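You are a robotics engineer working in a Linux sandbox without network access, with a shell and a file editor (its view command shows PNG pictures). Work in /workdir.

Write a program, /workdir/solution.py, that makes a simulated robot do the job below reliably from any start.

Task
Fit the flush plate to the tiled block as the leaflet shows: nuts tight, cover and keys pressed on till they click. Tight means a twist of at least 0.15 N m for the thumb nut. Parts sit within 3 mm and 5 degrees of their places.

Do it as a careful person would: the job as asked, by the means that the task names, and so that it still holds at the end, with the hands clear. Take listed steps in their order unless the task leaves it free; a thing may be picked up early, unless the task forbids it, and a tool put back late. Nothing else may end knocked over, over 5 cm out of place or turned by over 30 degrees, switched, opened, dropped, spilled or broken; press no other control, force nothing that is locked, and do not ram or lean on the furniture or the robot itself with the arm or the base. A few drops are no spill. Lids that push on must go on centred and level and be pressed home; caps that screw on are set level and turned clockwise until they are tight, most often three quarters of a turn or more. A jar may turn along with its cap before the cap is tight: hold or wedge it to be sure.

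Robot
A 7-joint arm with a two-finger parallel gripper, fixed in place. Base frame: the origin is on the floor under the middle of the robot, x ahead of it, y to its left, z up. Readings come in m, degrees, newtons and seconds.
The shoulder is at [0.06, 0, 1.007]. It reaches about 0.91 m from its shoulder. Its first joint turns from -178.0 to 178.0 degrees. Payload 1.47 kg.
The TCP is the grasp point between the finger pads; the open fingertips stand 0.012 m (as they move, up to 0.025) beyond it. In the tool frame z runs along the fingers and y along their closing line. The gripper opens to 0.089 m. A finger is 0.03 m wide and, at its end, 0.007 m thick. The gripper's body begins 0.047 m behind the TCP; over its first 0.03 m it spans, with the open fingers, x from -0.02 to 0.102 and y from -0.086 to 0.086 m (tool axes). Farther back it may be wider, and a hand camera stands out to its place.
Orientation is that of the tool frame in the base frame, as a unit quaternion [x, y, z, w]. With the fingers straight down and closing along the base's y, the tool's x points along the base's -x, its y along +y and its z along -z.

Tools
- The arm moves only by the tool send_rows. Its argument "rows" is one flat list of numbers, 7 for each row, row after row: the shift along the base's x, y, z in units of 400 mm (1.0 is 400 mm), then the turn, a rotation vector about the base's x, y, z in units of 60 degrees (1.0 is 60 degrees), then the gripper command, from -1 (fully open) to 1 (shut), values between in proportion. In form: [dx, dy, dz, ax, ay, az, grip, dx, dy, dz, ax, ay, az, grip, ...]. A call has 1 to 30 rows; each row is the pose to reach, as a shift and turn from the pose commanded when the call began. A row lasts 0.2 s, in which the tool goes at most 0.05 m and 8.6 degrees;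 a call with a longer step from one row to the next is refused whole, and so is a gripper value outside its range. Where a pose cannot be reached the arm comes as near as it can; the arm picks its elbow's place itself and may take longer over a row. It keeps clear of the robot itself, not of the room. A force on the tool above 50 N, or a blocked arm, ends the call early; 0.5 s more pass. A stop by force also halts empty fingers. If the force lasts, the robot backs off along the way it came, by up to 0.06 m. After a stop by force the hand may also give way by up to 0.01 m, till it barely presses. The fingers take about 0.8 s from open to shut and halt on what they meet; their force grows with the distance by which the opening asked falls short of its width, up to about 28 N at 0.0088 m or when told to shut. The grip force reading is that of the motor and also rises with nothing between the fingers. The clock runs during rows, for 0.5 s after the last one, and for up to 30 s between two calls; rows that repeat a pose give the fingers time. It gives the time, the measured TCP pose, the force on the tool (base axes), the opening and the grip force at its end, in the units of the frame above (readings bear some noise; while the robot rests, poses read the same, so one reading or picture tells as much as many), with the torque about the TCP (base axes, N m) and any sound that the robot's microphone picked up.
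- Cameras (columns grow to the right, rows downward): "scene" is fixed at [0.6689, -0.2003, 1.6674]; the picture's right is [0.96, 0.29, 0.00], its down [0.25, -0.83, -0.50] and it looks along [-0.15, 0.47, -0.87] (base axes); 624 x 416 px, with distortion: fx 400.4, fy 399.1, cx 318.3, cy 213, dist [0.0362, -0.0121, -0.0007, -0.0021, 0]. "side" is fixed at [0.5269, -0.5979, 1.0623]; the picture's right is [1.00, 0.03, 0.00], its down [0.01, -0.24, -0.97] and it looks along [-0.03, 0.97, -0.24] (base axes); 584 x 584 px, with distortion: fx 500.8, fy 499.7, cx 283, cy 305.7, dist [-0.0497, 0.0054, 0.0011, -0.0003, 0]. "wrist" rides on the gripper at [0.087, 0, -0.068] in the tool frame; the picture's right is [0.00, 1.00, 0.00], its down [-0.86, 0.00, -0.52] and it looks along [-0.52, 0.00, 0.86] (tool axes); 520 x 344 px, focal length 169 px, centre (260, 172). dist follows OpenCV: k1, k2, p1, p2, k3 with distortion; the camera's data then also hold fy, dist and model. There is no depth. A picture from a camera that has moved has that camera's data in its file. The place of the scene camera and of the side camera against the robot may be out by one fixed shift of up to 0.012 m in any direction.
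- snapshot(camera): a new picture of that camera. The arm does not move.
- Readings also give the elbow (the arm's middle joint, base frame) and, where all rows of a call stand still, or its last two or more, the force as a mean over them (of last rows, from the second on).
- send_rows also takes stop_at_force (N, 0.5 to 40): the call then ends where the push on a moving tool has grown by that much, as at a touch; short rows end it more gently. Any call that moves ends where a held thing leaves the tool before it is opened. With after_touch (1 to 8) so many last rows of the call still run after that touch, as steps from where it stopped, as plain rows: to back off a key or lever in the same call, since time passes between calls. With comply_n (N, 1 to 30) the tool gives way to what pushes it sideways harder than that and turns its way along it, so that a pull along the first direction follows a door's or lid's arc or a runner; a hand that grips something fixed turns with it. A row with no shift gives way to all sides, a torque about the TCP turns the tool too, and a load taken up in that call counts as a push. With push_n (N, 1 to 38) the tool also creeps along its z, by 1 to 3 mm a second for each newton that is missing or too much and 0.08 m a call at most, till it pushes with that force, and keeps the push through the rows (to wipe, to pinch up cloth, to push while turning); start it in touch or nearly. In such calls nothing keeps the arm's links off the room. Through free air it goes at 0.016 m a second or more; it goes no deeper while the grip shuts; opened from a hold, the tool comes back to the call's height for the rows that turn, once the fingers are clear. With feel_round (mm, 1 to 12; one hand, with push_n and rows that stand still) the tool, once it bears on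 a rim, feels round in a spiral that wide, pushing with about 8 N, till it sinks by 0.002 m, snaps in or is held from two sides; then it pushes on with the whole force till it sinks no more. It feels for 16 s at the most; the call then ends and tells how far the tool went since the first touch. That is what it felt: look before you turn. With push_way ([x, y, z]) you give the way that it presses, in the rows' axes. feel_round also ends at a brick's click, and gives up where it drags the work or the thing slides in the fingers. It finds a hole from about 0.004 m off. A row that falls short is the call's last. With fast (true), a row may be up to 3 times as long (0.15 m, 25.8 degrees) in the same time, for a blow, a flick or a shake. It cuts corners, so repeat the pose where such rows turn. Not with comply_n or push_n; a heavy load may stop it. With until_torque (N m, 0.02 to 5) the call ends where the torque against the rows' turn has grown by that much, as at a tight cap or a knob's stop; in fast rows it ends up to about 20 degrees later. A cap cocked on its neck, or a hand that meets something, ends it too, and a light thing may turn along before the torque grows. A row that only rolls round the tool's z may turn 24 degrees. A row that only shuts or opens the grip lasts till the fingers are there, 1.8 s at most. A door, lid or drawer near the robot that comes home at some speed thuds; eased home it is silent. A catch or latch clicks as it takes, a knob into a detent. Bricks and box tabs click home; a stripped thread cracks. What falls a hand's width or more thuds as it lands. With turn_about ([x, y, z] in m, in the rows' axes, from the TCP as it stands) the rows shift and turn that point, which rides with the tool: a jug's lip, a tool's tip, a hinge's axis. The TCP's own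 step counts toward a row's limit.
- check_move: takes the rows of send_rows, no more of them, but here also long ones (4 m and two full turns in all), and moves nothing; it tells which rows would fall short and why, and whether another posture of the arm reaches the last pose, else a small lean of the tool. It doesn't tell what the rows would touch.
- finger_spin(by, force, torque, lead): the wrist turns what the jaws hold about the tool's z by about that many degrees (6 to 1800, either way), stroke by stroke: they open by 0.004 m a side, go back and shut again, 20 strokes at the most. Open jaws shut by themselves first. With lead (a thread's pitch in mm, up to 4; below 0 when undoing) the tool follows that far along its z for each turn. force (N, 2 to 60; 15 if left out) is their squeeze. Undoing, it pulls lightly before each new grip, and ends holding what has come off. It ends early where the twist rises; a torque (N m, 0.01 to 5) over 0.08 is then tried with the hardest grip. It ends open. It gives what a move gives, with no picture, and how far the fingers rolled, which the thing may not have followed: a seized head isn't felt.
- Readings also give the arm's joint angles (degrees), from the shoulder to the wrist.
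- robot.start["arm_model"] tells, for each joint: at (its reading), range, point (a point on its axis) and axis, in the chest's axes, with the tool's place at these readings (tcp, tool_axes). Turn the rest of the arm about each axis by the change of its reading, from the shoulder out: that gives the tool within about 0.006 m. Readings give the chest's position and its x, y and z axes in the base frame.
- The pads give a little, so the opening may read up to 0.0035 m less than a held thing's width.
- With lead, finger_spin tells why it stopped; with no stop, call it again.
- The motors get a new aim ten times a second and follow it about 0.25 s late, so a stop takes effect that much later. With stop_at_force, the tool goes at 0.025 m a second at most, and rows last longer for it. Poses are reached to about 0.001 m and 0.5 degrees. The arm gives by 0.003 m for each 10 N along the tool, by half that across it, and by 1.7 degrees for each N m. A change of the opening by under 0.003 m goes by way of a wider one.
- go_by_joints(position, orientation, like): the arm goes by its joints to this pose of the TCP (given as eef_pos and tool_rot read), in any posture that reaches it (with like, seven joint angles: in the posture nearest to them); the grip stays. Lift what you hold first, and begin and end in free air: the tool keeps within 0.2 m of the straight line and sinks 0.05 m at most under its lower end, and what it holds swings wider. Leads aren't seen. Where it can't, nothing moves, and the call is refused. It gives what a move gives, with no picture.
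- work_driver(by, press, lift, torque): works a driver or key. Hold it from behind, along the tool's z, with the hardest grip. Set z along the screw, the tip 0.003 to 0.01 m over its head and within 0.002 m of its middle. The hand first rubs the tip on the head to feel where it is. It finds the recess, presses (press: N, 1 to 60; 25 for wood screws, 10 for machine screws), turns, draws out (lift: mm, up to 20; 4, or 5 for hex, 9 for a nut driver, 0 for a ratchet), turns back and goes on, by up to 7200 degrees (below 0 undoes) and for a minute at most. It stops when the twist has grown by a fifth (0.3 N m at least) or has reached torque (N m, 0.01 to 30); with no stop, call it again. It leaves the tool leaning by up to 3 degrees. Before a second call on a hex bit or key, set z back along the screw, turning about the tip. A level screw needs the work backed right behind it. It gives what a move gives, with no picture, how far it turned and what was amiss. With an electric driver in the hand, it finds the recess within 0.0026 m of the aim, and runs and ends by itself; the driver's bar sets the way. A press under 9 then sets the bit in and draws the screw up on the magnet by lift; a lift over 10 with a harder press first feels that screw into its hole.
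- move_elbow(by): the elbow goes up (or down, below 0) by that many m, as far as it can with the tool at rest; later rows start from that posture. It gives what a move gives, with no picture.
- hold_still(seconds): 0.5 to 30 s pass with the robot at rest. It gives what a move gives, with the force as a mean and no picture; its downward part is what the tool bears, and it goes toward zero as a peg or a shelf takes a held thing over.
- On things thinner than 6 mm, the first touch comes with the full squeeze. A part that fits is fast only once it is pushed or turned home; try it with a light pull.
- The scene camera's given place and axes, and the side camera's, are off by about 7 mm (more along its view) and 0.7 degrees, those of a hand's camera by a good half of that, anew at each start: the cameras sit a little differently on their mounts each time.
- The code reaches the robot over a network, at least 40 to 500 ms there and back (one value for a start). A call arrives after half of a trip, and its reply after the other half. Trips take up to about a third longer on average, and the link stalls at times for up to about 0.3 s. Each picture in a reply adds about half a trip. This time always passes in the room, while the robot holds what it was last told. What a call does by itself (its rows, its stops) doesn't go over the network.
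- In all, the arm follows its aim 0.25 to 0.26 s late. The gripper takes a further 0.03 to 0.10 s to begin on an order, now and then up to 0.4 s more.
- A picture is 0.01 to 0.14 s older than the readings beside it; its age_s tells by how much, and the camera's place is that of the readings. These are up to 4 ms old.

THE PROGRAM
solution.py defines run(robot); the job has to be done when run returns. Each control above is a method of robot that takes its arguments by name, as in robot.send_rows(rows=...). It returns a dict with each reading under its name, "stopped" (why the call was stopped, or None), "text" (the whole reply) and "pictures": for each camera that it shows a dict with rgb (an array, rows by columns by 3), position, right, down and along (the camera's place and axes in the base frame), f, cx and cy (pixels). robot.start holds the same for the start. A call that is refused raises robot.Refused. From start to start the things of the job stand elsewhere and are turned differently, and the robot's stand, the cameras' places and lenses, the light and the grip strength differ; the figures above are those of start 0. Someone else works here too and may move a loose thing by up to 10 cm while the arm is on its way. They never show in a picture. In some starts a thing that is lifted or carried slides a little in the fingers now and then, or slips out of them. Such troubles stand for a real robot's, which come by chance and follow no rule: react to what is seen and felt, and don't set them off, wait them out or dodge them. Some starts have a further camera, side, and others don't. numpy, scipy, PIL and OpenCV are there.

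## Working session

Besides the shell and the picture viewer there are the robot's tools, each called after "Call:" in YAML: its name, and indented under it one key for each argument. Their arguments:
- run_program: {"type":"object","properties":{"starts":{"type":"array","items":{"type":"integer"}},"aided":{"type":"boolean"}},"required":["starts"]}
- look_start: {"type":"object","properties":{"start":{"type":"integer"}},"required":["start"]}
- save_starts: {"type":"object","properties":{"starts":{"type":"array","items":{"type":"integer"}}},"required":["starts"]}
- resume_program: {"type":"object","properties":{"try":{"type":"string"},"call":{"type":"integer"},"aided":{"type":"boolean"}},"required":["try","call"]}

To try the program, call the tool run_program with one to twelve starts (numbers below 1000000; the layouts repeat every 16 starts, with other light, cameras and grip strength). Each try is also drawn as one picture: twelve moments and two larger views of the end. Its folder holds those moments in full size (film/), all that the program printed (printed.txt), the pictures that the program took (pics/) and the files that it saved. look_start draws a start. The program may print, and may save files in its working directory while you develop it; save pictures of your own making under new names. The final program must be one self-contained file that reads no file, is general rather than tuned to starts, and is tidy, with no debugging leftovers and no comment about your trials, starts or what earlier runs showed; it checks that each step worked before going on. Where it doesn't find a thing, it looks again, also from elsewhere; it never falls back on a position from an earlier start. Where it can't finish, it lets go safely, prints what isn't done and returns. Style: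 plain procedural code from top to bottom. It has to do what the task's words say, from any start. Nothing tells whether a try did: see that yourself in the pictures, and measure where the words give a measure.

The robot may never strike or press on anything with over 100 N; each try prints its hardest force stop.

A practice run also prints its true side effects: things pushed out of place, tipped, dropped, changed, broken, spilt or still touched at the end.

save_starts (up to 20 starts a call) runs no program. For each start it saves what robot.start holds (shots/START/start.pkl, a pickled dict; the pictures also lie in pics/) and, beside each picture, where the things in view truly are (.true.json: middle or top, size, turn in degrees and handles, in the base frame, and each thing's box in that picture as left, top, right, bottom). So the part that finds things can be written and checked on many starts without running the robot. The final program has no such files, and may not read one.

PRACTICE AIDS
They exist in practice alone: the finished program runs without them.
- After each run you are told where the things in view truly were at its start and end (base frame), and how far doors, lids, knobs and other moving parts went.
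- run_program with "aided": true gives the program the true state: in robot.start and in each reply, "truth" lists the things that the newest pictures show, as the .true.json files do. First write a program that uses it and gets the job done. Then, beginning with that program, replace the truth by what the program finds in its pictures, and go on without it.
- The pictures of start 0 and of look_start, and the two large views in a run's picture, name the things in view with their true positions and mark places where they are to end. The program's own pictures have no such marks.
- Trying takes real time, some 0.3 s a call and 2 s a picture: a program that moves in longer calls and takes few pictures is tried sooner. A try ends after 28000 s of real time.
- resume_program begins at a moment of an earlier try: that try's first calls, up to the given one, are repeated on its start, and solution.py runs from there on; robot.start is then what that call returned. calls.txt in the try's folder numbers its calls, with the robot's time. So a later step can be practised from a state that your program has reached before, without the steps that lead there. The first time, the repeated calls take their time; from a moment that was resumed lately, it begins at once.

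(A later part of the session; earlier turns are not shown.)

```bash
cd /workdir/dev; cat p7_plan.py p8_work.py
```

```text
# ---------------------------------------------------------------- planning a grip

SURVEY = [(-300, -110), (-60, -150), (160, -90), (420, -110)]
SECOND_SURVEY = [(480, 20), (300, -190), (150, 40), (0, -20), (-150, 20), (-200, -190), (-420, -60)]


def box_points(box, spacing):
    counts = [int(np.ceil((high - low) / spacing)) + 1 for low, high in zip(box[::2], box[1::2])]
    grid = np.stack(np.meshgrid(*[np.linspace(*ends) for ends in zip(box[::2], box[1::2], counts)]), -1).reshape(-1, 3)
    return grid[((grid == box[::2]) | (grid == box[1::2])).any(1)]


@functools.cache
def hand_points(opening):
    """Points on the fingers, the gripper's body, the camera and the wrist, in the tool's frame."""
    tip = finger_length(opening)
    profile = ((0, 7), (5, 7.7), (10, 8.3), (16, 9), (23, 10), (31, 11), (39, 12), (46, 19), (53, 26), (60, 33))
    fingers = [(x, side * (opening / 2 + y), tip - s) for side in (-1, 1) for x in range(-15, 16, 5)
               for s, outer in profile for y in (0, outer)]
    span = opening / 2 + 42
    boxes = [(-25, 27, -span, span, -77, -45), (-38, 38, -55, 55, -150, -70), (-57, 0, -35, 35, -123, -83),
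             (27, 76, -50, 50, -100, -58), (76, 112, -50, 50, -110, -74), (-48, 48, -48, 48, -300, -150)]
    return np.vstack([fingers] + [box_points(box, 25) for box in boxes])


def obstacles(but=None):
    """All known boxes in the room: their frames' inverses, their low and their high corners."""
    block = state["block"]
    placed = [(block, box) for box in BOXES["block"] + [(-900, 900, -400, 500, -90, -BLOCK_HEIGHT)]]
    placed.append((block @ pose(0, 165, -BLOCK_HEIGHT, roll=-20), (-230, 250, 0, 200, -50, 285)))
    placed += [(thing["pose"], box) for thing in state["things"] if thing is not but and thing["pose"] is not None
               for box in BOXES[thing["kind"]]]
    corners = np.array([box for _, box in placed], float)
    return np.array([inv(T) for T, _ in placed]), corners[:, ::2], corners[:, 1::2]


def clearance(points, boxes):
    """The least distance of the points from the boxes. Room above a box counts four times."""
    frames, low, high = boxes
    local = np.einsum("bij,nj->nbi", frames[:, :3, :3], points[points[:, 2] < state["table"] + 290], optimize=True)
    outside = np.maximum(low - frames[:, :3, 3] - local, local + frames[:, :3, 3] - high)
    outside *= np.where(abs(frames[:, :3, 2]) > 0.9, 4, 1)
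    return (np.linalg.norm(np.maximum(outside, 0), axis=2) + np.minimum(outside.max(2), 0)).min(initial=99)


def grip_at(x, y, z, low, yaw, pitch, width, cost=0.0):
    """A grip in the part's frame: the pads centre on (x, y, z), and reach down to the height low."""
    p, depth = np.radians(abs(pitch)), z - low
    back = depth * np.tan(p)
    ahead = min(depth / max(np.tan(p), 1e-6), 30 / np.cos(p) - back)
    side = 1 if pitch >= 0 else -1
    corner = apply(pose(x, y, low, yaw), (-side * (ahead - back) / 2, 0, 0))
    T = hand((0, 0, 0), yaw, pitch)
    return {"pose": shifted(T, *(corner - apply(T, (-15 * side, 0, finger_length(width))))), "width": width,
            "cost": cost + abs(pitch) / 8}


def grips_for(kind, final):
    """The ways to hold a part: those that can fit it if final, else all that can move it."""
    slight = (0, 10, -10, 18, -18)
    pitches = slight if final else slight + (28, -28, 40)
    if kind == "rocker":
        return [grip_at(0, y, -5, -13, yaw, pitch, 16, abs(y + 9) / 10) for yaw in (90, -90) for pitch in pitches
                for y in ((-9, -13) if final else (-9, -18, -2))]
    if kind == "guide plate":
        return [grip_at(0, 0, 8, 1.6, yaw, pitch, 10) for yaw in (90, -90) for pitch in slight]
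    if kind == "frame":
        return [grip_at(0, y, 8, 1.6, yaw, pitch, 12) for y in (-49, 49) for yaw in (0, 180) for pitch in slight]
    if kind == "nut":
        return [grip_at(0, 0, -3, -9, yaw, pitch, 24) for yaw in range(0, 360, 20) for pitch in ((0,) if final else (0, 18, 28, 40))]
    if kind == "cover":
        return [grip_at(3.1, 0, -4, -9, yaw, pitch, 11.8) for yaw in (90, -90) for pitch in slight]
    if kind.endswith("key"):
        across = 51 if kind == "large key" else 37
        return [grip_at(0, 0, -2, -6 if final else -12, yaw, pitch, 64 if yaw % 180 == 0 else across)
                for yaw in (0, 90, 180, -90) for pitch in ((0,) if final else pitches)]
    if final:
        return [grip_at(0, -5 if pitch > -20 else 0, 0, -5.5, -90, pitch, 14, abs(pitch + 18) / 4) for pitch in (-12, -18, -24, -30)]
    return [grip_at(0, y, 0, low, yaw, pitch, 14 if y < 20 else 6, (y >= 20) + abs(low + 5.5))
            for yaw in (90, -90) for pitch in pitches for y in (0, -12, 12, 23, 33, 42) for low in (-5.5, -3)]


def posture_cost(T, width, gaps, boxes):
    """How awkward it is to have the hand at T, with the best of these gaps between pad and part."""
    room, spare = max((min(clearance(apply(T, hand_points(width + 2 * spare)), boxes), 6) + 0.6 * spare, spare) for spare in gaps)
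    room -= 0.6 * spare
    turned = abs(wrap(hand_angles(T)[0] - azimuth(T[:3, 3])))
    if room < 1 or turned > 160:
        return np.inf, spare
    return 12 / room + 6 / spare + (turned / 90) ** 2, spare


def plan_move(thing, start, goals, final):
    """The best grip with which the thing can be brought from start to one of the goals, or None."""
    boxes, options = obstacles(thing), []
    for grip in grips_for(thing["kind"], final):
        cost, spare = posture_cost(start @ grip["pose"], grip["width"], (2.5, 4, 6), boxes)
        if cost < np.inf and posture_for(start @ grip["pose"]) is not None:
            for goal, extra in goals:
                there, _ = posture_cost(goal @ grip["pose"], grip["width"], (2,), boxes)
                options.append(dict(grip, goal=goal, spare=spare, final=final, cost=grip["cost"] + cost + there + extra))
    for option in sorted(options, key=lambda option: option["cost"]):
        if option["cost"] < np.inf and posture_for(option["goal"] @ option["pose"]) is not None:
            return option
    return None


def free_spots(thing):
    """Free places on the boards where the thing can be set down, the roomiest first."""
    spots = []
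    for board in poses_of("board"):
        for x, y in itertools.product(range(-90, 91, 20), range(-100, 101, 20)):
            place = apply(board, (x, y, 0))
            reach = np.linalg.norm(place[:2] - SHOULDER[:2])
            if 330 < reach < 640:
                room = min(free_radius(place, thing), 90)
                spots.append((abs(reach - 470) / 15 + np.linalg.norm(place - state["block"][:3, 3]) / 40 - room, place))
    return [place for _, place in sorted(spots, key=lambda spot: spot[0])]


def free_radius(place, but):
    """How far it is from a place to the nearest thing that stands up from the boards."""
    others = [(state["block"], "block")] + [(thing["pose"], thing["kind"]) for thing in state["things"]
                                            if thing is not but and thing["pose"] is not None and thing["kind"] != "board"]
    return min(np.linalg.norm(np.maximum(0, np.maximum(box[:4:2] - local, local - box[1:4:2])))
               for T, kind in others for local in [apply(inv(T), place)[:2]] for box in np.array(BOXES[kind]))


def stops_at(place, kind):
    """The ways in which a thing can lie at a place on a board."""
    height = state["table"] + BOARD_HEIGHT + HEIGHTS[kind]
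    return [pose(*place[:2], height, azimuth(place) + yaw) for yaw in range(0, 360, 45)]


def plan_staging(thing, goals):
    """A move to a free spot from which the thing can then be taken to one of the goals."""
    for place in free_spots(thing)[:40:8]:
        onward = [(stop, plan_move(thing, stop, goals, True)) for stop in stops_at(place, thing["kind"])]
        plan = plan_move(thing, thing["pose"], [(stop, move["cost"]) for stop, move in onward if move], False)
        if plan:
            return plan
    raise Trouble("there is no way to grip the %s" % thing["kind"])


def lowest(T):
    """The height of the lowest point of the hand, and of what it holds, with the tool at T."""
    points = hand_points(round(state["opening"]))
    if state["held"]:
        thing, seat = state["held"]
        points = np.vstack([points] + [apply(seat, box_points(box, 300)) for box in BOXES[thing["kind"]]])
    return apply(T, points)[:, 2].min()


def travel(T, within=12.0):
    """Goes up clear of everything on the table, across, and down to T."""
    level = 16 + max([state["block"][2, 3] + 13] + [apply(thing["pose"], box_points(box, 300))[:, 2].max()
                                                     for thing in state["things"] if thing["fitted"] for box in BOXES[thing["kind"]]])
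    here = state["aim"]
    if np.linalg.norm(T[:2, 3] - here[:2, 3]) < 8 and gap(here, T)[1] < 10:
        return go(T, within=within)
    up = shifted(here, z=max(0, level - lowest(here)))
    over = shifted(T, z=max(0, level - lowest(T)))
    across = [shifted(step, z=max(0, level - lowest(step))) for step in path_through([over], start=up)]
    go(*[up][:int(gap(up, here)[0] > 1)], *across, *[T][:int(gap(over, T)[0] > 1)], within=within)


# ---------------------------------------------------------------- taking and carrying

def choose_plan(thing, goals):
    return plan_move(thing, thing["pose"], goals, True) or plan_staging(thing, goals)


def hover(thing, plan):
    """Brings the open hand to just over the place where it is to grip."""
    state["grip"] = plan["width"] + 2 * plan["spare"]
    travel(shifted(thing["pose"] @ plan["pose"], z=28), within=3)


def take(thing, goals):
    """Finds the thing, measures it from two sides and grips it; gives the plan that it follows."""
    kind = thing["kind"]
    views = [locate(thing)]
    hover(thing, choose_plan(thing, goals))
    views.append(snapshot())
    slack = (3, 3, 4, 8, 0, 4) if kind.endswith("rod") else (3, 3, 2, 2, 2, 0 if kind == "nut" else 3)
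    T, quality = fit_thing(views, kind, thing["pose"], slack, (8, 5, 3, 2, 1.5, 1.5))
    near = fit_thing(views[1:], kind, T, (0.01,) * 6, (1.5, 1.5))[1]
    trace("refit", kind, T, quality, near)
    if min(quality, near) < 0.5:
        raise Trouble("the %s is not where it was" % kind)
    thing["pose"] = T if lean(T) > 3 else pose(*T[:3, 3], heading(T[:, 0]))
    plan = choose_plan(thing, goals)
    trace("plan", plan["final"], plan["cost"], plan["spare"], f1(hand_angles(plan["pose"])), f1(plan["pose"][:3, 3]), plan["goal"])
    hover(thing, plan)
    target = thing["pose"] @ plan["pose"]
    go_exactly(shifted(target, z=16))
    feel_to(target, 5)
    trace("down", target)
    if state["tool"][2, 3] > target[2, 3] + 1:
        feel_to(target, 4)
    if gap(state["tool"], target)[0] > 3:
        raise Trouble("the fingers met something beside the %s" % kind)
    set_opening(0)
    if not -4 < state["opening"] - plan["width"] < 2:
        raise Trouble("the fingers did not close on the %s" % kind)
    seat = inv(plan["pose"])
    x, _, z = (inv(state["tool"]) @ thing["pose"] - seat)[:3, 3]
    state.update(held=(thing, shifted(seat, x, 0, z)), width=state["opening"])
    go(shifted(state["aim"], z=14), stride=7)
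    return plan


def held_pose():
    return state["tool"] @ state["held"][1]


def tool_for(T):
    """The tool pose that puts the held thing at T."""
    return T @ inv(state["held"][1])


def still_gripped():
    return state["opening"] > state["width"] - 3


def check_hold():
    """Makes sure that the thing is still in the fingers, and notes it if it has slid there."""
    thing, seat = state["held"]
    if not still_gripped():
        raise Trouble("the %s slipped out of the fingers" % thing["kind"])
    view = snapshot()
    axes = view["tool"] @ pose(*seat[:3, 3])
    fits = []
    for slide in (0, 4, 8, -4):
        fits.append(fit_thing([view], thing["kind"], view["tool"] @ pose(z=slide) @ seat, (1, 0.3, 2, 0.3, 3, 0.3),
                              (6, 4, 3, 2, 1.5, 1.5), axes))
        if fits[-1][1] > 0.7:
            break
    T, quality = max(fits, key=lambda fit: fit[1])
    shift = (inv(view["tool"]) @ T - seat)[:3, 3]
    across = np.linalg.norm(np.cross(shift, unit(seat[:3, 3] - MOUNT[:3, 3])))
    trace("hold q", quality, "shift", f1(shift), "across", across, "turn", f1(Rotation.from_matrix((inv(view["tool"]) @ T @ inv(seat))[:3, :3]).as_rotvec(degrees=True)))
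    if quality < 0.45:
        raise Trouble("the %s has moved too far in the fingers" % thing["kind"])
    if across > 0.7 or gap(T, view["tool"] @ seat)[1] > (3 if thing["kind"] in SMALL else 1):
        state["held"] = thing, inv(view["tool"]) @ T
        trace("SLID")


def carry(T):
    """Carries the held thing to the pose T, which is in free air."""
    over = tool_for(T)
    if hand_angles(over)[1] > 45 > hand_angles(state["aim"])[1]:
        travel(hand(over[:3, 3] + (0, 0, 50), azimuth(over[:3, 3])))
        go_upright(shifted(over, z=55))
    travel(over, within=3)
    check_hold()


def let_go(spare=3.0):
    state["held"][0]["pose"] = held_pose()
    state["held"] = None
    set_opening(state["width"] + 2 * spare)
    go_by_joints(shifted(state["tool"], z=12), state["reply"]["joint angles"])
    go(shifted(state["aim"], z=14))


def set_down(goal):
    thing = state["held"][0]
    carry(shifted(goal, z=10))
    feel_to(tool_for(shifted(goal, z=-4)), 3)
    trace("set down", held_pose())
    let_go()
    thing["pose"] = goal


def recover(thing):
    """After a mishap: frees the hand, and sets down on a free spot what it still holds."""
    if state["held"] and still_gripped():
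        go(shifted(state["aim"], z=20), stride=7)
        grip = inv(state["held"][1])
        boxes = obstacles(thing)
        stops = [stop for place in free_spots(thing)[:40:8] for stop in stops_at(place, thing["kind"])]
        costs = [posture_cost(stop @ grip, round(state["width"]), (3,), boxes)[0] + index / 8 for index, stop in enumerate(stops)]
        stop = stops[np.argmin(costs)]
        travel(tool_for(shifted(stop, z=20)))
        feel_to(tool_for(shifted(stop, z=-6)), 3)
        let_go()
        thing["pose"] = stop
    elif state["held"]:
        place = held_pose()[:3, 3]
        state["held"] = None
        thing["pose"] = pose(*place[:2], floor_at(place, thing["kind"]) + HEIGHTS[thing["kind"]])
    else:
        set_opening(min(max(state["grip"], state["opening"] + 5), FULL_OPENING))
        go(shifted(state["aim"], z=30), stride=10)


# ---------------------------------------------------------------- fitting the parts

def fitted_pose(kind):
    """The measured pose of a fitted part, level and facing the same way as the block."""
    local = inv(state["block"]) @ poses_of(kind)[0]
    return state["block"] @ pose(local[0, 3], local[1, 3], 0, wrap(2 * heading(local[:, 0])) / 2)


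def seat_of(kind, x):
    """Where the part is to end."""
    base, y, z = SEATS[kind]
    return (state["block"] if base == "block" else fitted_pose(base)) @ pose(x, y, z, roll=-90 * kind.endswith("rod"))


def goals_for(kind, seat):
    """The poses at which the hand may leave the part, each with a cost."""
    if kind.endswith("rod"):
        return [(pose(*seat[:2, 3], seat[2, 3] + rise, azimuth(seat[:3, 3]) + 90 + yaw, 0, -90), abs(yaw) / 10 + rise / 3)
                for yaw in (0, 15, -15, 30, -30) for rise in (16, 20, 24)]
    if kind == "nut":
        return [(seat @ pose(z=6, yaw=yaw), 0) for yaw in range(0, 360, 30)]
    return [(seat @ pose(yaw=yaw), 0) for yaw in range(0, 360, SYMMETRY[kind])]


def insert(kind, goal):
    """Lowers the held part into its place; where it catches, it lifts it, looks and feels again."""
    entry, enough = ENTRIES[kind]
    if kind.endswith("rod"):
        entry = state["block"][2, 3] + 35 - goal[2, 3]
    carry(shifted(goal, z=entry + 8))
    for attempt in range(4):
        go_exactly(tool_for(shifted(goal, z=entry + 1.5)))
        feel_to(tool_for(shifted(goal, z=-1.5)), 5)
        trace("lowered", held_pose())
        if attempt and held_pose()[2, 3] - goal[2, 3] > enough:
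            push(6, 0.4, feel_round=2 + attempt)
            trace("felt", held_pose(), state["reply"]["text"].split("chest axes")[1][50:200].replace("\n", " "))
        if held_pose()[2, 3] - goal[2, 3] <= enough:
            return
        go(tool_for(shifted(goal, z=entry + 6)), stride=5)
        check_hold()
    raise Trouble("the %s does not go into its place" % kind)


def press(point, force):
    """Presses on a point with the tips of the shut fingers."""
    T = hand(point + (0, 0, finger_length(0)), heading(state["block"][:, 1]))
    state["grip"] = 0
    travel(shifted(T, z=14), within=3)
    go_exactly(shifted(T, z=2.5))
    push(min(force, 4), 1.2)
    push(force)
    trace("pressed", force)
    go(shifted(T, z=14), stride=7)


def clicked():
    return state["sounds"][-1:] in (["snap"], ["click"])


def click_on(kind, seat):
    """Presses the part till it is heard to click."""
    for x, force in ((0, 6), (0, 10), (-12, 12), (12, 12), (0, 16)):
        if not clicked():
            press(apply(seat, (3.1 + 7 * x if kind == "cover" else x, 0, 0)), force + 4 * (kind == "cover"))
    if not clicked():
        raise Trouble("the %s does not click on" % kind)


def screw_down(seat):
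    """Turns the nut down its stud till the twist has reached its mark twice in a row."""
    top, tight = held_pose()[2, 3], 0
    state["held"] = None
    for _ in range(8):
        reply = note(state["robot"].finger_spin(by=90 if tight else 1080, force=15, torque=NUT_TORQUE, lead=1.0))
        state["grip"] = 34
        rolled = abs(reply["fingers rolled"])
        top = max(seat[2, 3], top - rolled / 360)
        tight = tight + 1 if "twist" in (reply["stopped"] or "") and (rolled < 30 or not tight) else 0
        trace("spun", rolled, top - state["block"][2, 3])
        go_exactly(hand((*seat[:2, 3], top - 8.5 + finger_length(24)), azimuth(seat[:3, 3])))
        if tight == 2:
            return go(shifted(state["aim"], z=25), stride=9)
    raise Trouble("the nut does not get tight")


def measure_fit(thing, seat):
    """Measures the part from two sides; tells whether it sits in its place."""
    kind = thing["kind"]
    views = [snapshot()]
    state["grip"] = FULL_OPENING
    travel(camera_on(seat[:3, 3], 150, azimuth(seat[:3, 3]) + 40, 20))
    views.append(snapshot())
    slack = (2, 4, 2, 3, 0, 3) if kind.endswith("rod") else (2, 2, 3, 3, 3, 0 if kind == "nut" else 2)
    fits = [fit_thing(views, kind, start, slack, (5, 3, 2, 1.5, 1.5)) for start in (seat, thing["pose"])]
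    thing["pose"], quality = max(fits, key=lambda fit: fit[1])
    off = inv(seat) @ thing["pose"]
    turn = 0 if kind == "nut" or kind.endswith("rod") else abs(wrap(2 * heading(off[:, 0])) / 2)
    tilt = np.degrees(np.arccos(min(1, off[1, 1]))) if kind.endswith("rod") else lean(off)
    trace("measured", kind, thing["pose"], quality, "off", f1(off[:3, 3]), turn, tilt); truth(kind.split()[-1])
    return quality > 0.5 and np.linalg.norm(off[:3, 3]) < 2.2 and max(turn, tilt) < 4


def fit_once(thing, seat):
    """One go at fitting the part; tells whether it then sits in its place."""
    kind = thing["kind"]
    plan = take(thing, goals_for(kind, seat))
    if not plan["final"]:
        set_down(plan["goal"])
        return False
    state["sounds"] = []
    insert(kind, plan["goal"])
    if kind == "nut":
        screw_down(seat)
        thing["pose"] = seat
    else:
        if kind == "cover":
            push(10)
        let_go()
        if kind == "cover" or kind.endswith("key"):
            click_on(kind, seat)
    return measure_fit(thing, seat)


def fit_part(kind, x):
    seat = seat_of(kind, x)
    loose = [thing for thing in state["things"] if thing["kind"] == kind and not thing["fitted"]]
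    thing = min(loose, key=lambda thing: np.inf if thing["pose"] is None else gap(thing["pose"], seat)[0])
    reason = "the %s does not sit in its place" % kind
    for _ in range(10):
        try:
            if fit_once(thing, seat):
                thing["fitted"] = True
                return
        except (Trouble, state["robot"].Refused) as trouble:
            reason = str(trouble)
            trace("TROUBLE", reason); truth(kind.split()[-1])
            recover(thing)
    raise Trouble(reason)


def set_up(robot):
    start = robot.start
    kinds = ["board", "board", "holder"] + [kind for kind, _ in STEPS]
    state.update(robot=robot, arm=start["arm_model"], chest=pose(*(1000 * np.array(start["chest position"]))), mount=MOUNT,
                 calibrated=False, grip=FULL_OPENING, offsets=[np.zeros(3)], held=None, sounds=[],
                 things=[{"kind": kind, "pose": None, "fitted": False} for kind in kinds])
    note(start)
```

```bash
cd /workdir/dev; cat dbg.py x6.py mk.py dv.py t10.py
```

```text
import pickle, time, traceback
_print = print
def print(*a, **k): _print(*a, file=open("trace.txt", "a"))
KEEP = ("mount", "calibrated", "block", "table", "grey", "tool", "aim", "grip", "opening", "things", "offsets", "held", "arm", "chest", "width")
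class Logged:
    """dev only: logs calls and saves pictures"""
    def __init__(self, robot):
        self.robot, self.start, self.Refused, self.n = robot, robot.start, robot.Refused, 0
    def __getattr__(self, name):
        def call(**kw):
            try:
                r = getattr(self.robot, name)(**kw)
            except self.Refused as e:
                open("log.txt", "a").write("REFUSED %s %s\n" % (name, e)); raise
            self.n += 1
            short = {k: (len(v) // 7 if k == "rows" else v) for k, v in kw.items()}
            with open("log.txt", "a") as f:
                f.write("#%d %s %s [%s]\n" % (self.n, name, short, state.get("tag")))
                if name != "snapshot":
                    f.write("   " + r["text"].split("truth")[0].replace("\n", " | ")[:1100] + "\n")
            if "heard" in r["text"]: print("   HEARD", self.n, name, r.get("heard"))
            if name == "snapshot":
                state["truth"] = r.get("truth")
                rec = dict(n=self.n, pic=r["pictures"][kw["camera"]], w=state["opening"], truth=r.get("truth"), tag=state.get("tag"), t=state["reply"]["time_s"], eef=state["reply"]["eef_pos"],
                           st={k: v for k, v in state.items() if k in KEEP})
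                with open("shots.pkl", "ab") as f: pickle.dump(rec, f)
            return r
        return call
def f1(v): return np.round(np.asarray(v, float), 1).tolist()
def rel(T):
    L = inv(state["block"]) @ T
    return f1(L[:3, 3]), f1(Rotation.from_matrix(L[:3, :3]).as_euler("ZYX", degrees=True))
def trace(*a):
    r = state["reply"]
    a = [("%s %s" % rel(x)) if isinstance(x, np.ndarray) and x.shape == (4, 4) else round(float(x), 2) if isinstance(x, (float, np.floating)) else x for x in a]
    print("#%d %.0fs" % (state["robot"].n, r["time_s"]), *a, "| tcp", rel(state["tool"])[0] if "block" in state else r["eef_pos"], "F", f1(state["force"]), "w", f1(state["opening"]), (r["stopped"] or "")[:40], r.get("heard", ""))
def truth(name):
    for t in state.get("truth") or []:
        if name in t["name"] and "board" not in t["name"] and "leaflet" not in t["name"]:
            c = 1000 * np.array(t["centre"]) + np.mean(state["offsets"], 0)
            print("   truth", t["name"], f1(apply(inv(state["block"]), c)), "yaw", f1(wrap(t["yaw"] - heading(state["block"][:, 0]))), "tilt", t["tilt"], "z", f1(1000 * np.array(t["foot_top_z"]) - 786), {k: v for k, v in t.items() if k not in ("name", "centre", "yaw", "tilt", "foot_top_z", "size")})
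def save(label):
    d = {k: v for k, v in state.items() if k not in ("robot", "reply")}; d["n"] = state["robot"].n
    pickle.dump(d, open("state_%s_%d.pkl" % (label, d["n"]), "wb"))
def begin(robot, resume=None):
    robot = Logged(robot)
    if resume:
        state.update(pickle.load(open("/workdir/runs/" + resume, "rb")), robot=robot); robot.n = state["n"]
        aim = state["aim"]
        note(robot.start if "eef_pos" in robot.start else robot.hold_still(seconds=0.5), aim)
    else:
        set_up(robot)
RESUME = None
def run(robot):
    begin(robot, RESUME)
    try:
        if not RESUME:
            trace("block q", measure_block())
            survey(SURVEY)
            print("survey:", *["%s %s;" % (t["kind"], rel(t["pose"])[0] if t["pose"] is not None else None) for t in state["things"]])
            state["step"] = 0
        while state["step"] < len(STEPS):
            kind, x = STEPS[state["step"]]; state["tag"] = kind; save("step%d" % state["step"])
            fit_part(kind, x); state["step"] += 1
        look_down(state["block"][:3, 3], 260); trace("END"); truth("")
        _print("ALL DONE")
    except Exception:
        print(traceback.format_exc()[-700:]); _print("FAILED step", state.get("step"), traceback.format_exc()[-150:])
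import glob,sys
def core(): return ''.join(open(f).read() for f in sorted(glob.glob('/workdir/dev/p[0-9]_*.py')))
if __name__=='__main__':
    open('/workdir/solution.py','w').write(core()+''.join(open('/workdir/dev/'+f).read() for f in sys.argv[1:]))
import mk,pickle,json,time,glob,sys
exec(mk.core())
np.set_printoptions(precision=2,suppress=True,linewidth=200)
def shots(run):
    out=[]
    with open(f'/workdir/runs/{run}/shots.pkl','rb') as f:
        while True:
            try: out.append(pickle.load(f))
            except EOFError: return out
def up(im,k): return cv2.resize(im,None,fx=k,fy=k,interpolation=cv2.INTER_CUBIC)
def bgr(v): return np.ascontiguousarray(np.clip(v['rgb'],0,255).astype(np.uint8)[:,:,::-1])
def grid(ims,n):
    h=max(i.shape[0] for i in ims); w=max(i.shape[1] for i in ims)
    ims=[cv2.copyMakeBorder(i,0,h-i.shape[0],0,w-i.shape[1],cv2.BORDER_CONSTANT) for i in ims]
    while len(ims)%n: ims.append(np.zeros_like(ims[0]))
    return np.vstack([np.hstack(ims[i:i+n]) for i in range(0,len(ims),n)])
def V(s,st=None):
    state.update(st or s['st']); return make_view(s['pic'],s['w'])
def f1(v): return np.round(np.asarray(v, float), 1).tolist()
def rel(T,B=None):
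    L = inv(state["block"] if B is None else B) @ T
    return f1(L[:3, 3]), f1(Rotation.from_matrix(L[:3, :3]).as_euler("ZYX", degrees=True))
NAMES={'rocker':'rocker','push rod':'rod','guide plate':'guide plate','mounting frame':'frame','thumb nut':'nut','cover plate':'cover','large flush key':'large key','small flush key':'small key','rocker board':'board','key board':'board'}
def truths(S):
    T={}
    for s in S:
        for t in s['truth'] or []:
            if t['name'] in NAMES: T[t['name'],tuple(t['centre'])]=t
    return list(T.values())
def tpose(t):
    c=np.array(t['centre'])*1000
    if t['name']=='push rod': return pose(*c,t['yaw'],0,-(t['tilt']-90))@pose(0,-14,0)
    k=NAMES[t['name']]; foot=t['foot_top_z'][0]*1000
    z={'guide plate':foot+4.7,'frame':foot+4,'board':749}.get(k,t['foot_top_z'][1]*1000)
    return pose(c[0],c[1],z,t['yaw'])
def draw(im,v,T,E,k=1,col=(0,0,255)):
    for p in project(v,apply(T,E[:,:3])): cv2.circle(im,tuple(((p+.5)*k).round().astype(int).tolist()),1 if k>1 else 0,col,-1)
from dv import *
S=shots(sys.argv[1]); want=[int(a) for a in sys.argv[3:]]
ims=[]
for s in S:
    if not want or s['n'] in want:
        im=up(bgr(V(s)),float(sys.argv[2])); cv2.putText(im,'%d %s'%(s['n'],s['tag']),(3,16),0,.6,(0,255,255),1); ims.append(im)
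cv2.imwrite('/tmp/a.png',grid(ims,min(len(ims),int(2100/ims[0].shape[1]))))
```

```bash
cd /workdir/runs; cut -c1-260 022_start16/trace.txt | tail -42; echo ======; cut -c1-400 022_start17/trace.txt | head -40
```

```text
#255 489s refit nut [-90.6, 2.8, 14.9] [45.0, -0.6, 0.3] 0.81 0.98 | tcp [-90.9, 1.7, 57.5] F [0.5, -1.1, -0.1] w 35.5  
#255 489s plan True 8.01 6 [60.0, -0.0, 0.0] [-0.0, 0.0, 15.9] [-82.0, 0.0, 21.0] [30.0, 0.0, 0.0] | tcp [-90.9, 1.7, 57.5] F [0.5, -1.1, -0.1] w 35.5  
#258 493s down [-90.6, 2.8, 30.8] [105.0, 0.0, -180.0] | tcp [-90.7, 3.0, 30.5] F [0.3, 0.6, -0.5] w 35.5  
#262 497s TROUBLE the arm did not get where it was sent (stopped in row 4: the held thing left the tool; the commanded pose is now the measured one) | tcp [-84.6, 8.4, 69.7] F [0.6, -1.0, -1.3] w 0.0 stopped in row 4: the held thing left th 
   truth thumb nut [444.1, 47.4, -41.1] yaw -80.0 tilt 0 z [-46.0, -35.0] {}
   truth thumb nut [-91.2, 2.8, 8.9] yaw -36.0 tilt 0 z [4.0, 15.0] {}
#264 499s locate nut [-89.5, 3.3, 14.6] [45.0, 0.0, 0.0] 1 0.28 | tcp [-80.0, -29.6, 75.9] F [-0.1, 0.1, 0.0] w 88.8  
#266 502s refit nut [-89.5, 3.2, 14.8] [45.0, -0.6, 0.5] 0.81 0.9 | tcp [-89.5, 2.0, 59.1] F [0.1, 0.1, -0.2] w 35.9  
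#266 502s plan True 8.01 6 [60.0, -0.0, 0.0] [-0.0, 0.0, 15.9] [-82.0, 0.0, 21.0] [30.0, 0.0, 0.0] | tcp [-89.5, 2.0, 59.1] F [0.1, 0.1, -0.2] w 35.9  
#269 506s down [-89.5, 3.2, 30.7] [105.0, 0.0, 180.0] | tcp [-89.6, 2.8, 30.0] F [0.1, 0.1, -0.2] w 35.9  
#272 510s TROUBLE the arm did not get where it was sent (stopped in row 4: the held thing left the tool; the commanded pose is now the measured one) | tcp [-84.5, 7.2, 70.1] F [-1.6, -0.3, -2.6] w 0.0 stopped in row 4: the held thing left th 
   truth thumb nut [444.1, 47.4, -41.1] yaw -80.0 tilt 0 z [-46.0, -35.0] {}
   truth thumb nut [-89.0, 3.5, 8.9] yaw -37.0 tilt 0 z [4.0, 15.0] {}
#274 512s locate nut [-91.0, 2.3, 14.6] [45.0, 0.0, 0.0] 1 0.23 | tcp [-79.5, -30.8, 76.4] F [-0.1, -0.5, 0.2] w 88.9  
#276 514s refit nut [-91.1, 2.3, 15.1] [45.0, 0.6, 0.8] 0.82 0.92 | tcp [-91.0, 3.9, 58.5] F [1.2, -0.3, 0.3] w 36.1  
#276 514s plan True 8.01 6 [60.0, -0.0, 0.0] [-0.0, 0.0, 15.9] [-82.0, 0.0, 21.0] [30.0, 0.0, 0.0] | tcp [-91.0, 3.9, 58.5] F [1.2, -0.3, 0.3] w 36.1  
#279 518s down [-91.1, 2.3, 31.1] [105.0, 0.0, 180.0] | tcp [-91.0, 1.8, 30.1] F [-0.8, 0.7, 0.4] w 36.2  
#283 522s TROUBLE the arm did not get where it was sent (stopped in row 4: the held thing left the tool; the commanded pose is now the measured one) | tcp [-85.7, 7.4, 66.3] F [0.1, 0.2, -0.1] w 0.0 stopped in row 4: the held thing left th 
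   truth thumb nut [444.1, 47.4, -41.1] yaw -80.0 tilt 0 z [-46.0, -35.0] {}
   truth thumb nut [-91.2, 2.8, 8.9] yaw -37.0 tilt 0 z [4.0, 15.0] {}
#285 524s locate nut [-91.8, 2.6, 14.6] [45.0, 0.0, 0.0] 1 0.23 | tcp [-79.9, -31.6, 74.8] F [0.7, -0.3, -0.6] w 88.4  
#287 526s refit nut [-91.8, 2.6, 15.2] [45.0, -0.6, 0.3] 0.81 0.9 | tcp [-92.4, 3.3, 59.7] F [0.7, 0.8, -0.8] w 35.3  
#287 526s plan True 8.04 6 [60.0, -0.0, 0.0] [-0.0, 0.0, 15.9] [-82.0, 0.0, 21.0] [30.0, 0.0, 0.0] | tcp [-92.4, 3.3, 59.7] F [0.7, 0.8, -0.8] w 35.3  
#290 530s down [-91.8, 2.6, 31.1] [105.0, 0.0, 180.0] | tcp [-92.0, 1.9, 30.8] F [-0.2, 0.6, 0.4] w 35.3  
#293 533s TROUBLE the arm did not get where it was sent (stopped in row 4: the held thing left the tool; the commanded pose is now the measured one) | tcp [-81.4, 6.8, 70.2] F [-0.3, 0.3, -1.1] w 0.0 stopped in row 4: the held thing left th 
   truth thumb nut [444.1, 47.4, -41.1] yaw -80.0 tilt 0 z [-46.0, -35.0] {}
   truth thumb nut [-91.2, 2.8, 8.9] yaw -37.0 tilt 0 z [4.0, 15.0] {}
#295 535s locate nut [-90.1, 4.0, 14.6] [45.0, 0.0, 0.0] 1 0.2 | tcp [-78.3, -31.4, 75.0] F [-0.3, -0.3, 0.2] w 88.6  
#297 537s refit nut [-90.0, 3.9, 15.1] [45.0, -0.3, 0.4] 0.82 0.96 | tcp [-90.3, 5.9, 58.5] F [-0.2, 0.9, 0.0] w 35.5  
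#297 537s plan True 8.01 6 [60.0, -0.0, 0.0] [-0.0, 0.0, 15.9] [-82.0, 0.0, 21.0] [30.0, 0.0, 0.0] | tcp [-90.3, 5.9, 58.5] F [-0.2, 0.9, 0.0] w 35.5  
#300 541s down [-90.0, 3.9, 31.0] [105.0, 0.0, 180.0] | tcp [-89.9, 3.8, 30.7] F [0.7, 0.2, 0.7] w 35.5  
#303 545s TROUBLE the arm did not get where it was sent (stopped in row 4: the held thing left the tool; the commanded pose is now the measured one) | tcp [-84.9, 8.5, 65.3] F [0.2, -0.5, -1.5] w 0.1 stopped in row 4: the held thing left th 
   truth thumb nut [444.1, 47.4, -41.1] yaw -80.0 tilt 0 z [-46.0, -35.0] {}
   truth thumb nut [-89.8, 4.2, 8.9] yaw -38.0 tilt 0 z [4.0, 15.0] {}
Traceback (most recent call last):
  File "solution.py", line 1266, in run
    fit_part(kind, x); state["step"] += 1
    ~~~~~~~~^^^^^^^^^
  File "solution.py", line 1191, in fit_part
    raise Trouble(reason)
<run_path>.Trouble: the arm did not get where it was sent (stopped in row 4: the held thing left the tool; the commanded pose is now the measured one)

======
#12 18s block q 0.97 | tcp [1.2, -9.9, 70.2] F [0.0, -0.1, -0.4] w 88.9  
survey: board [-289.7, -13.3, -37.2]; board [295.1, -20.7, -37.1]; holder [379.4, -66.1, -10.2]; rocker [-200.7, -169.8, -30.0]; rocker [-76.4, -140.6, -30.0]; guide plate [-345.3, -96.3, -35.7]; frame [-292.3, 48.8, -36.1]; nut [253.0, -114.1, -29.3]; nut [260.0, -194.3, -35.0]; red rod [307.6, -112.2, -33.4]; blue rod [466.7, -208.3, -39.1]; cover [294.7, 39.3, -16.6]; large key [90.8, -155.5, -
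#22 47s locate rocker [-76.4, -140.4, -30.1] [83.0, -0.1, 0.0] 2 0.99 | tcp [-69.2, -84.7, 90.5] F [0.4, 0.5, 0.5] w 88.9  
#24 51s refit rocker [-76.4, -140.4, -30.1] [82.5, -0.7, 0.7] 0.99 1.0 | tcp [-63.4, -142.8, 10.7] F [-0.3, -0.5, -0.4] w 27.8  
#24 51s plan True 9.44 6 [90.0, -0.0, 0.0] [-0.0, -13.0, 12.0] [-26.0, 10.5, -10.0] [0.0, 0.0, 0.0] | tcp [-63.4, -142.8, 10.7] F [-0.3, -0.5, -0.4] w 27.8  
#29 56s down [-63.5, -142.1, -18.1] [172.5, 0.0, 180.0] | tcp [-63.5, -142.2, -18.0] F [0.1, 0.9, -0.1] w 27.8  
#33 62s hold q 0.91 shift [0.6, 0.1, -0.2] across 0.33 turn [0.0, -0.3, 0.0] | tcp [-25.4, -1.7, 26.5] F [-0.4, 0.3, -0.8] w 16.1  
#37 66s lowered [-25.7, 10.4, -9.9] [0.2, 0.1, 0.2] | tcp [-25.6, -2.6, 2.3] F [-2.2, 0.5, 3.7] w 16.1  
#43 71s measured rocker [-25.4, 10.9, -10.1] [0.3, 0.2, 0.1] 1.0 off [0.6, 0.4, -0.1] 0.34 0.23 | tcp [-11.3, -14.5, 43.3] F [0.7, 0.3, 0.3] w 89.0  
   truth rocker [-201.5, -170.3, -38.0] yaw -89.2 tilt 0 z [-46.0, -30.0] {}
   truth rocker [-26.0, 11.1, -18.0] yaw -0.2 tilt 0 z [-26.0, -10.0] {}
#48 77s locate rocker [-200.9, -170.5, -30.0] [-88.9, 0.0, -0.0] 2 0.98 | tcp [-218.1, -116.6, 91.9] F [0.3, -0.4, -0.6] w 89.0  
#48 77s TROUBLE there is no way to grip the rocker | tcp [-218.1, -116.6, 91.9] F [0.3, -0.4, -0.6] w 89.0  
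   truth rocker [-201.5, -170.3, -38.0] yaw -89.2 tilt 0 z [-46.0, -30.0] {}
   truth rocker [-26.0, 11.1, -18.0] yaw -0.2 tilt 0 z [-26.0, -10.0] {}
#52 89s locate rocker [-200.8, -170.8, -30.1] [-88.8, 0.1, -0.0] 2 1.0 | tcp [-221.9, -117.4, 90.6] F [0.1, 0.3, 0.3] w 89.0  
#52 89s TROUBLE there is no way to grip the rocker | tcp [-221.9, -117.4, 90.6] F [0.1, 0.3, 0.3] w 89.0  
   truth rocker [-201.5, -170.4, -38.0] yaw -89.2 tilt 0 z [-46.0, -30.0] {}
   truth rocker [-25.9, 11.1, -18.0] yaw -0.2 tilt 0 z [-26.0, -10.0] {}
#56 100s locate rocker [-201.2, -170.2, -30.1] [-88.9, 0.1, -0.0] 2 1.0 | tcp [-220.1, -117.0, 90.2] F [-0.1, 0.4, -0.1] w 89.0  
#56 100s TROUBLE there is no way to grip the rocker | tcp [-220.1, -117.0, 90.2] F [-0.1, 0.4, -0.1] w 89.0  
   truth rocker [-201.5, -170.4, -38.0] yaw -89.2 tilt 0 z [-46.0, -30.0] {}
   truth rocker [-25.9, 11.1, -18.0] yaw -0.2 tilt 0 z [-26.0, -10.0] {}
#60 112s locate rocker [-201.0, -170.5, -30.1] [-88.8, 0.1, -0.0] 2 1.0 | tcp [-220.5, -117.3, 92.7] F [0.9, 0.1, 0.5] w 89.0  
#60 112s TROUBLE there is no way to grip the rocker | tcp [-220.5, -117.3, 92.7] F [0.9, 0.1, 0.5] w 89.0  
   truth rocker [-201.5, -170.4, -38.1] yaw -89.2 tilt 0 z [-46.0, -30.0] {}
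   truth rocker [-25.9, 11.1, -18.1] yaw -0.2 tilt 0 z [-26.0, -10.0] {}
#64 124s locate rocker [-201.3, -170.2, -30.2] [-88.7, 0.2, -0.0] 2 1.0 | tcp [-220.3, -117.4, 91.0] F [0.5, 1.5, 0.0] w 89.0  
#64 124s TROUBLE there is no way to grip the rocker | tcp [-220.3, -117.4, 91.0] F [0.5, 1.5, 0.0] w 89.0  
   truth rocker [-201.5, -170.4, -38.1] yaw -89.2 tilt 0 z [-46.0, -30.0] {}
   truth rocker [-25.9, 11.1, -18.1] yaw -0.2 tilt 0 z [-26.0, -10.0] {}
#68 135s locate rocker [-201.3, -170.2, -30.2] [-88.8, 0.2, -0.0] 2 1.0 | tcp [-221.4, -117.3, 92.1] F [-0.9, 0.7, -0.7] w 89.0  
#68 135s TROUBLE there is no way to grip the rocker | tcp [-221.4, -117.3, 92.1] F [-0.9, 0.7, -0.7] w 89.0  
   truth rocker [-201.5, -170.4, -38.1] yaw -89.2 tilt 0 z [-46.0, -30.0] {}
   truth rocker [-25.9, 11.1, -18.1] yaw -0.2 tilt 0 z [-26.0, -10.0] {}
#72 147s locate rocker [-201.2, -170.3, -30.2] [-88.8, 0.2, -0.0] 2 1.0 | tcp [-220.5, -116.9, 91.4] F [-0.1, 0.2, -0.6] w 89.0  
#72 147s TROUBLE there is no way to grip the rocker | tcp [-220.5, -116.9, 91.4] F [-0.1, 0.2, -0.6] w 89.0  
   truth rocker [-201.5, -170.4, -38.1] yaw -89.2 tilt 0 z [-46.0, -30.0] {}
   truth rocker [-26.0, 11.1, -18.1] yaw -0.2 tilt 0 z [-26.0, -10.0] {}
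#76 158s locate rocker [-200.8, -170.6, -30.2] [-88.8, 0.3, -0.0] 2 0.99 | tcp [-220.8, -117.7, 90.6] F [-0.1, -0.5, 0.1] w 89.0  
```

```bash
cd /workdir/runs; grep -n "" 022_start16/trace.txt | cut -c1-230 | sed -n 1,75p | grep -v "truth rocker" | grep -v "locate\|refit\| plan "
```

```text
1:#12 17s block q 0.95 | tcp [2.5, -14.8, 73.0] F [0.2, 0.2, 0.4] w 88.7  
2:survey: board [-296.1, -8.1, -37.2]; board [295.4, -20.3, -37.2]; holder [380.0, -65.1, -10.3]; rocker [-92.0, -158.7, -30.0]; rocker [-200.0, -53.6, -24.4]; guide plate [-358.6, -86.0, -35.8]; frame [-293.4, 54.0, -36.2]; nut [
5:#28 54s TROUBLE the rocker is not where it was | tcp [-105.0, -156.0, 10.2] F [0.3, 1.7, -0.2] w 28.1  
12:#42 72s down [-50.6, -172.3, -18.3] [-15.1, 0.0, 180.0] | tcp [-50.7, -172.1, -18.5] F [-1.0, 1.0, 0.1] w 28.2  
13:#46 79s hold q 0.9 shift [0.2, -0.1, -0.6] across 0.28 turn [-0.0, -0.0, 0.0] | tcp [-26.6, -4.4, 26.1] F [0.1, 0.0, -0.6] w 16.0  
14:#50 83s lowered [-26.5, 10.4, -10.6] [-0.1, 0.1, 0.1] | tcp [-26.5, -2.1, 1.7] F [-0.7, 0.1, 2.4] w 16.0  
15:#56 88s measured rocker [-26.3, 10.2, -10.6] [0.0, -0.5, -0.3] 0.98 off [-0.3, -0.3, -0.6] 0.04 0.61 | tcp [-6.5, -11.7, 43.5] F [0.4, 0.1, -0.2] w 88.9  
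21:#67 102s down [-213.2, -52.2, -12.7] [-7.9, 0.0, 180.0] | tcp [-213.2, -53.0, -14.0] F [0.6, 0.6, 0.5] w 28.1  
22:#71 108s hold q 0.9 shift [0.1, -0.1, -0.9] across 0.5 turn [-0.0, 0.2, 0.0] | tcp [27.0, -1.6, 25.5] F [0.2, -0.4, -0.6] w 16.0  
23:#73 111s lowered [25.4, 11.1, -10.7] [0.0, -0.2, 0.2] | tcp [25.4, -2.1, 0.1] F [0.1, -0.2, 1.5] w 16.0  
24:#79 116s measured rocker [25.5, 10.6, -10.1] [-0.0, 0.0, 0.2] 1.0 off [-0.5, 0.1, -0.1] 0.02 0.23 | tcp [45.4, -12.2, 43.3] F [-0.6, 0.1, 0.5] w 88.2  
30:#86 125s down [-358.9, -86.6, -9.5] [87.2, 0.0, 180.0] | tcp [-358.7, -86.4, -8.3] F [0.4, 0.4, 0.5] w 22.2  
31:#92 132s hold q 1.0 shift [0.1, -0.0, -0.0] across 0.07 turn [0.0, -0.2, 0.1] | tcp [-0.1, -0.8, 39.6] F [-0.3, -0.1, -1.4] w 9.9  
32:#94 135s lowered [0.2, 0.2, 3.5] [179.8, 0.1, 0.1] | tcp [0.1, 0.4, 30.0] F [0.4, -0.3, -1.0] w 9.9 stopped in row 2: the force on the tool  
33:#96 136s hold q 1.0 shift [0.1, -0.1, -0.0] across 0.11 turn [0.2, -0.2, 0.0] | tcp [-1.4, -0.1, 37.1] F [-0.6, -0.3, -1.3] w 9.9  
34:#100 140s lowered [-0.3, 0.3, -0.7] [179.9, 0.3, -0.0] | tcp [-0.4, 0.4, 25.8] F [-0.5, -0.5, 0.4] w 9.9 stopped in row 2: the force on the tool  
35:#106 146s measured guide plate [0.1, 0.5, -0.6] [-0.1, 0.1, 0.3] 1.0 off [0.1, 0.5, -0.4] 0.07 0.3 | tcp [17.1, -22.2, 55.0] F [0.2, 0.2, 0.6] w 88.9  
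36:   truth guide plate [0.0, 0.7, 2.9] yaw 0.0 tilt 0 z [-5.0, 11.0] {}
37:   truth cover plate [294.9, 39.6, -28.1] yaw 0.0 tilt 0 z [-40.0, -16.0] {}
41:#113 156s down [-295.8, 4.7, -9.7] [177.1, 0.0, 180.0] | tcp [-296.5, 4.6, -10.1] F [-0.1, -0.6, 0.0] w 24.1  
42:#117 164s hold q 0.96 shift [0.3, 0.0, -0.0] across 0.24 turn [-0.0, -0.5, -0.1] | tcp [0.4, 49.3, 51.9] F [-1.1, -0.3, -0.3] w 12.2  
43:#121 168s lowered [0.1, -0.5, 3.7] [0.2, -0.1, -0.1] | tcp [0.4, 48.5, 29.9] F [1.1, 0.6, -0.6] w 12.2  
44:#127 175s measured frame [0.4, -0.3, 3.6] [0.2, -0.0, -0.2] 0.94 off [0.4, -0.3, -0.4] 0.24 0.17 | tcp [14.4, -22.4, 57.1] F [-0.1, 0.0, 0.6] w 88.9  
45:   truth mounting frame [0.0, -0.7, 6.9] yaw -180.0 tilt 0 z [0.0, 15.0] {}
49:#134 183s down [168.9, -188.0, -19.1] [85.0, 0.0, 180.0] | tcp [168.1, -188.9, -18.8] F [0.5, 1.5, 0.2] w 35.6  
50:#138 188s hold q 1.0 shift [-0.3, -0.0, 0.2] across 0.07 turn [0.0, 0.8, -0.0] | tcp [-83.7, -1.7, 47.3] F [0.3, 0.2, -1.2] w 22.5  
51:#140 190s lowered [-82.0, 0.0, 21.2] [60.1, -0.1, -0.1] | tcp [-81.9, -1.0, 37.1] F [-0.2, 0.4, -0.1] w 22.4 stopped in row 2: the force on the tool  
52:#141 251s spun 1080.0 18.21 | tcp [-82.1, -0.1, 35.0] F [-0.0, -0.0, -0.1] w 34.4  
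53:#142 253s TROUBLE the arm was stopped (the force on the tool passed its limit at 56 N (the readings are from after the stop); the commanded pose is now the measured one) | tcp [-103.6, 1.3, 27.4] F [1.3, 1.6, -0.6] w 34.9 the f
54:   truth thumb nut [444.1, 47.4, -41.1] yaw -80.0 tilt 0 z [-46.0, -35.0] {}
55:   truth thumb nut [-83.4, -0.7, 25.9] yaw -16.0 tilt 0 z [21.0, 32.0] {}
60:#165 296s down [-82.0, -0.0, 34.2] [105.0, 0.0, -180.0] | tcp [-81.7, -0.4, 33.6] F [0.0, 0.8, 0.4] w 36.1  
61:#170 300s hold q 1.0 shift [0.1, 0.2, 3.0] across 2.25 turn [0.0, 0.8, -0.0] | tcp [-81.4, -0.4, 46.6] F [4.1, -2.0, -20.0] w 22.1  
62:#170 300s SLID | tcp [-81.4, -0.4, 46.6] F [4.1, -2.0, -20.0] w 22.1  
63:#174 304s lowered [-84.5, -1.1, 18.8] [30.3, -0.0, -0.0] | tcp [-84.7, -1.4, 37.2] F [0.5, 1.6, -15.6] w 21.8 stopped in row 3: the force on the tool  
64:#175 364s spun 1080.0 15.76 | tcp [-84.6, -1.0, 36.1] F [-0.1, 0.2, -0.0] w 34.3  
65:#176 366s TROUBLE the arm was stopped (the force on the tool passed its limit at 53 N (the readings are from after the stop); the commanded pose is now the measured one) | tcp [-76.1, -6.8, 29.3] F [-0.3, -2.2, 3.9] w 34.3 the 
66:   truth thumb nut [444.1, 47.4, -41.1] yaw -80.0 tilt 0 z [-46.0, -35.0] {}
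67:   truth thumb nut [-82.0, 0.7, 22.9] yaw 67.0 tilt 3 z [17.0, 29.0] {}
71:#185 380s down [-85.1, -1.7, 31.4] [105.0, 0.0, 180.0] | tcp [-85.5, -1.8, 31.9] F [0.3, 0.6, 0.6] w 35.6  
72:#191 385s hold q 0.9 shift [0.3, -0.0, 3.9] across 3.06 turn [0.0, -0.0, 0.0] | tcp [-84.6, 0.8, 49.7] F [-5.6, 5.8, -14.5] w 22.6  
73:#191 385s SLID | tcp [-84.6, 0.8, 49.7] F [-5.6, 5.8, -14.5] w 22.6  
74:#195 389s lowered [-88.1, -1.3, 17.0] [30.3, 0.4, -0.0] | tcp [-87.9, -1.6, 37.5] F [0.7, 2.6, -16.8] w 21.9 stopped in row 3: the force on the tool  
75:#196 406s spun 86.0 16.74 | tcp [-88.7, -2.6, 43.6] F [0.0, -0.1, -0.0] w 0.1 the grip shut on nothing 
```

```bash
cd /workdir/runs; grep -A1 "finger_spin" 022_start16/log.txt | sed 's/joint angles.*chest axes[^|]*|//' | cut -c1-900
```

```text
#141 finger_spin {'by': 1080, 'force': 15, 'torque': 0.25, 'lead': 1.0} [nut]
   time_s: 251.0 | eef_pos: [0.4334, 0.4715, 0.8211] | tool_rot: [-0.451, 0.893, 0.002, 0.005] | force: [0.1, -0.2, -0.4] | mean force: [-0.01, -0.02, -0.1] | torque: [0.03, -0.02, 0.02] | width: 0.0344 | grasp_force: 0.0 |  fingers rolled: 1080.0 | strokes: 7
--
#175 finger_spin {'by': 1080, 'force': 15, 'torque': 0.25, 'lead': 1.0} [nut]
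   time_s: 364.1 | eef_pos: [0.431, 0.4726, 0.8222] | tool_rot: [-0.384, 0.923, 0.002, -0.013] | force: [1.0, -0.4, -0.2] | mean force: [-0.11, 0.19, -0.02] | torque: [-0.02, -0.04, 0.04] | width: 0.0343 | grasp_force: 0.0 |  stops so far: 1, the hardest at 56 N | fingers rolled: 1080.0 | strokes: 7
--
#196 finger_spin {'by': 1080, 'force': 15, 'torque': 0.25, 'lead': 1.0} [nut]
   time_s: 405.7 | eef_pos: [0.4269, 0.4744, 0.8297] | tool_rot: [1.0, 0.011, -0.003, -0.001] | force: [-0.6, 0.5, 0.2] | mean force: [0.04, -0.06, -0.03] | torque: [0.01, 0.01, 0.02] | width: 0.0001 | grasp_force: 22.3 |  stops so far: 2, the hardest at 56 N | fingers rolled: 86.0 | strokes: 2 | stopped: the grip shut on nothing
--
#200 finger_spin {'by': 1080, 'force': 15, 'torque': 0.25, 'lead': 1.0} [nut]
   time_s: 410.8 | eef_pos: [0.4315, 0.4698, 0.8252] | tool_rot: [0.9, 0.436, -0.001, 0.0] | force: [-0.1, 0.3, 0.1] | mean force: [-0.48, 0.23, 2.19] | torque: [-0.03, -0.01, 0.0] | width: 0.0001 | grasp_force: 22.6 |  stops so far: 2, the hardest at 56 N | fingers rolled: 0.0 | strokes: 0 | stopped: the jaws are shut, and hold nothing
--
#204 finger_spin {'by': 1080, 'force': 15, 'torque': 0.25, 'lead': 1.0} [nut]
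   time_s: 433.7 | eef_pos: [0.4308, 0.4696, 0.8252] | tool_rot: [0.9, 0.435, 0.0, -0.001] | force: [0.9, -0.6, 1.3] | mean force: [0.56, 0.04, 1.02] | torque: [0.03, -0.06, -0.04] | width: 0.0001 | grasp_force: 22.1 |  stops so far: 2, the hardest at 56 N | fingers rolled: 180.0 | strokes: 2 | stopped: the grip shut on nothing
--
#208 finger_spin {'by': 1080, 'force': 15, 'torque': 0.25, 'lead': 1.0} [nut]
   time_s: 438.0 | eef_pos: [0.4315, 0.4697, 0.8252] | tool_rot: [0.9, 0.435, 0.0, -0.001] | force: [0.0, 1.0, 0.3] | mean force: [0.12, 0.8, 2.75] | torque: [-0.02, 0.0, 0.0] | width: 0.0001 | grasp_force: 22.7 |  stops so far: 2, the hardest at 56 N | fingers rolled: 0.0 | strokes: 0 | stopped: the grip shut on nothing
--
#212 finger_spin {'by': 1080, 'force': 15, 'torque': 0.25, 'lead': 1.0} [nut]
   time_s: 442.5 | eef_pos: [0.4322, 0.4692, 0.8253] | tool_rot: [0.9, 0.435, 0.0, -0.001] | force: [-0.8, -1.4, 1.6] | mean force: [0.07, 0.24, 2.4] | torque: [-0.06, 0.02, 0.0] | width: 0.0001 | grasp_force: 23.4 |  stops so far: 2, the hardest at 56 N | fingers rolled: 0.0 | strokes: 0 | stopped: the jaws are shut, and hold nothing
--
#216 finger_spin {'by': 1080, 'force': 15, 'torque': 0.25, 'lead': 1.0} [nut]
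   time_s: 446.9 | eef_pos: [0.4323, 0.4695, 0.8252] | tool_rot: [0.9, 0.435, 0.0, -0.001] | force: [-1.6, -1.1, 1.4] | mean force: [0.18, 0.29, 2.44] | torque: [0.01, -0.04, 0.01] | width: 0.0001 | grasp_force: 23.1 |  stops so far: 2, the hardest at 56 N | fingers rolled: 0.0 | strokes: 0 | stopped: the jaws are shut, and hold nothing
--
#220 finger_spin {'by': 1080, 'force': 15, 'torque': 0.25, 'lead': 1.0} [nut]
   time_s: 451.4 | eef_pos: [0.432, 0.4696, 0.8254] | tool_rot: [0.9, 0.435, 0.0, -0.001] | force: [0.1, -1.0, 1.0] | mean force: [0.42, 0.6, 2.46] | torque: [0.0, 0.0, 0.0] | width: 0.0001 | grasp_force: 23.0 |  stops so far: 2, the hardest at 56 N | fingers rolled: 0.0 | strokes: 0 | stopped: the jaws are shut, and hold nothing
--
#224 finger_spin {'by': 1080, 'force': 15, 'torque': 0.25, 'lead': 1.0} [nut]
   time_s: 455.9 | eef_pos: [0.4323, 0.4698, 0.8255] | tool_rot: [0.9, 0.435, 0.0, -0.001] | force: [-0.1, -0.5, 0.4] | mean force: [0.01, 0.12, 2.37] | torque: [0.04, 0.0, 0.03] | width: 0.0001 | grasp_force: 22.9 |  stops so far: 2, the hardest at 56 N | fingers rolled: 0.0 | strokes: 0 | stopped: the jaws are shut, and hold nothing
```

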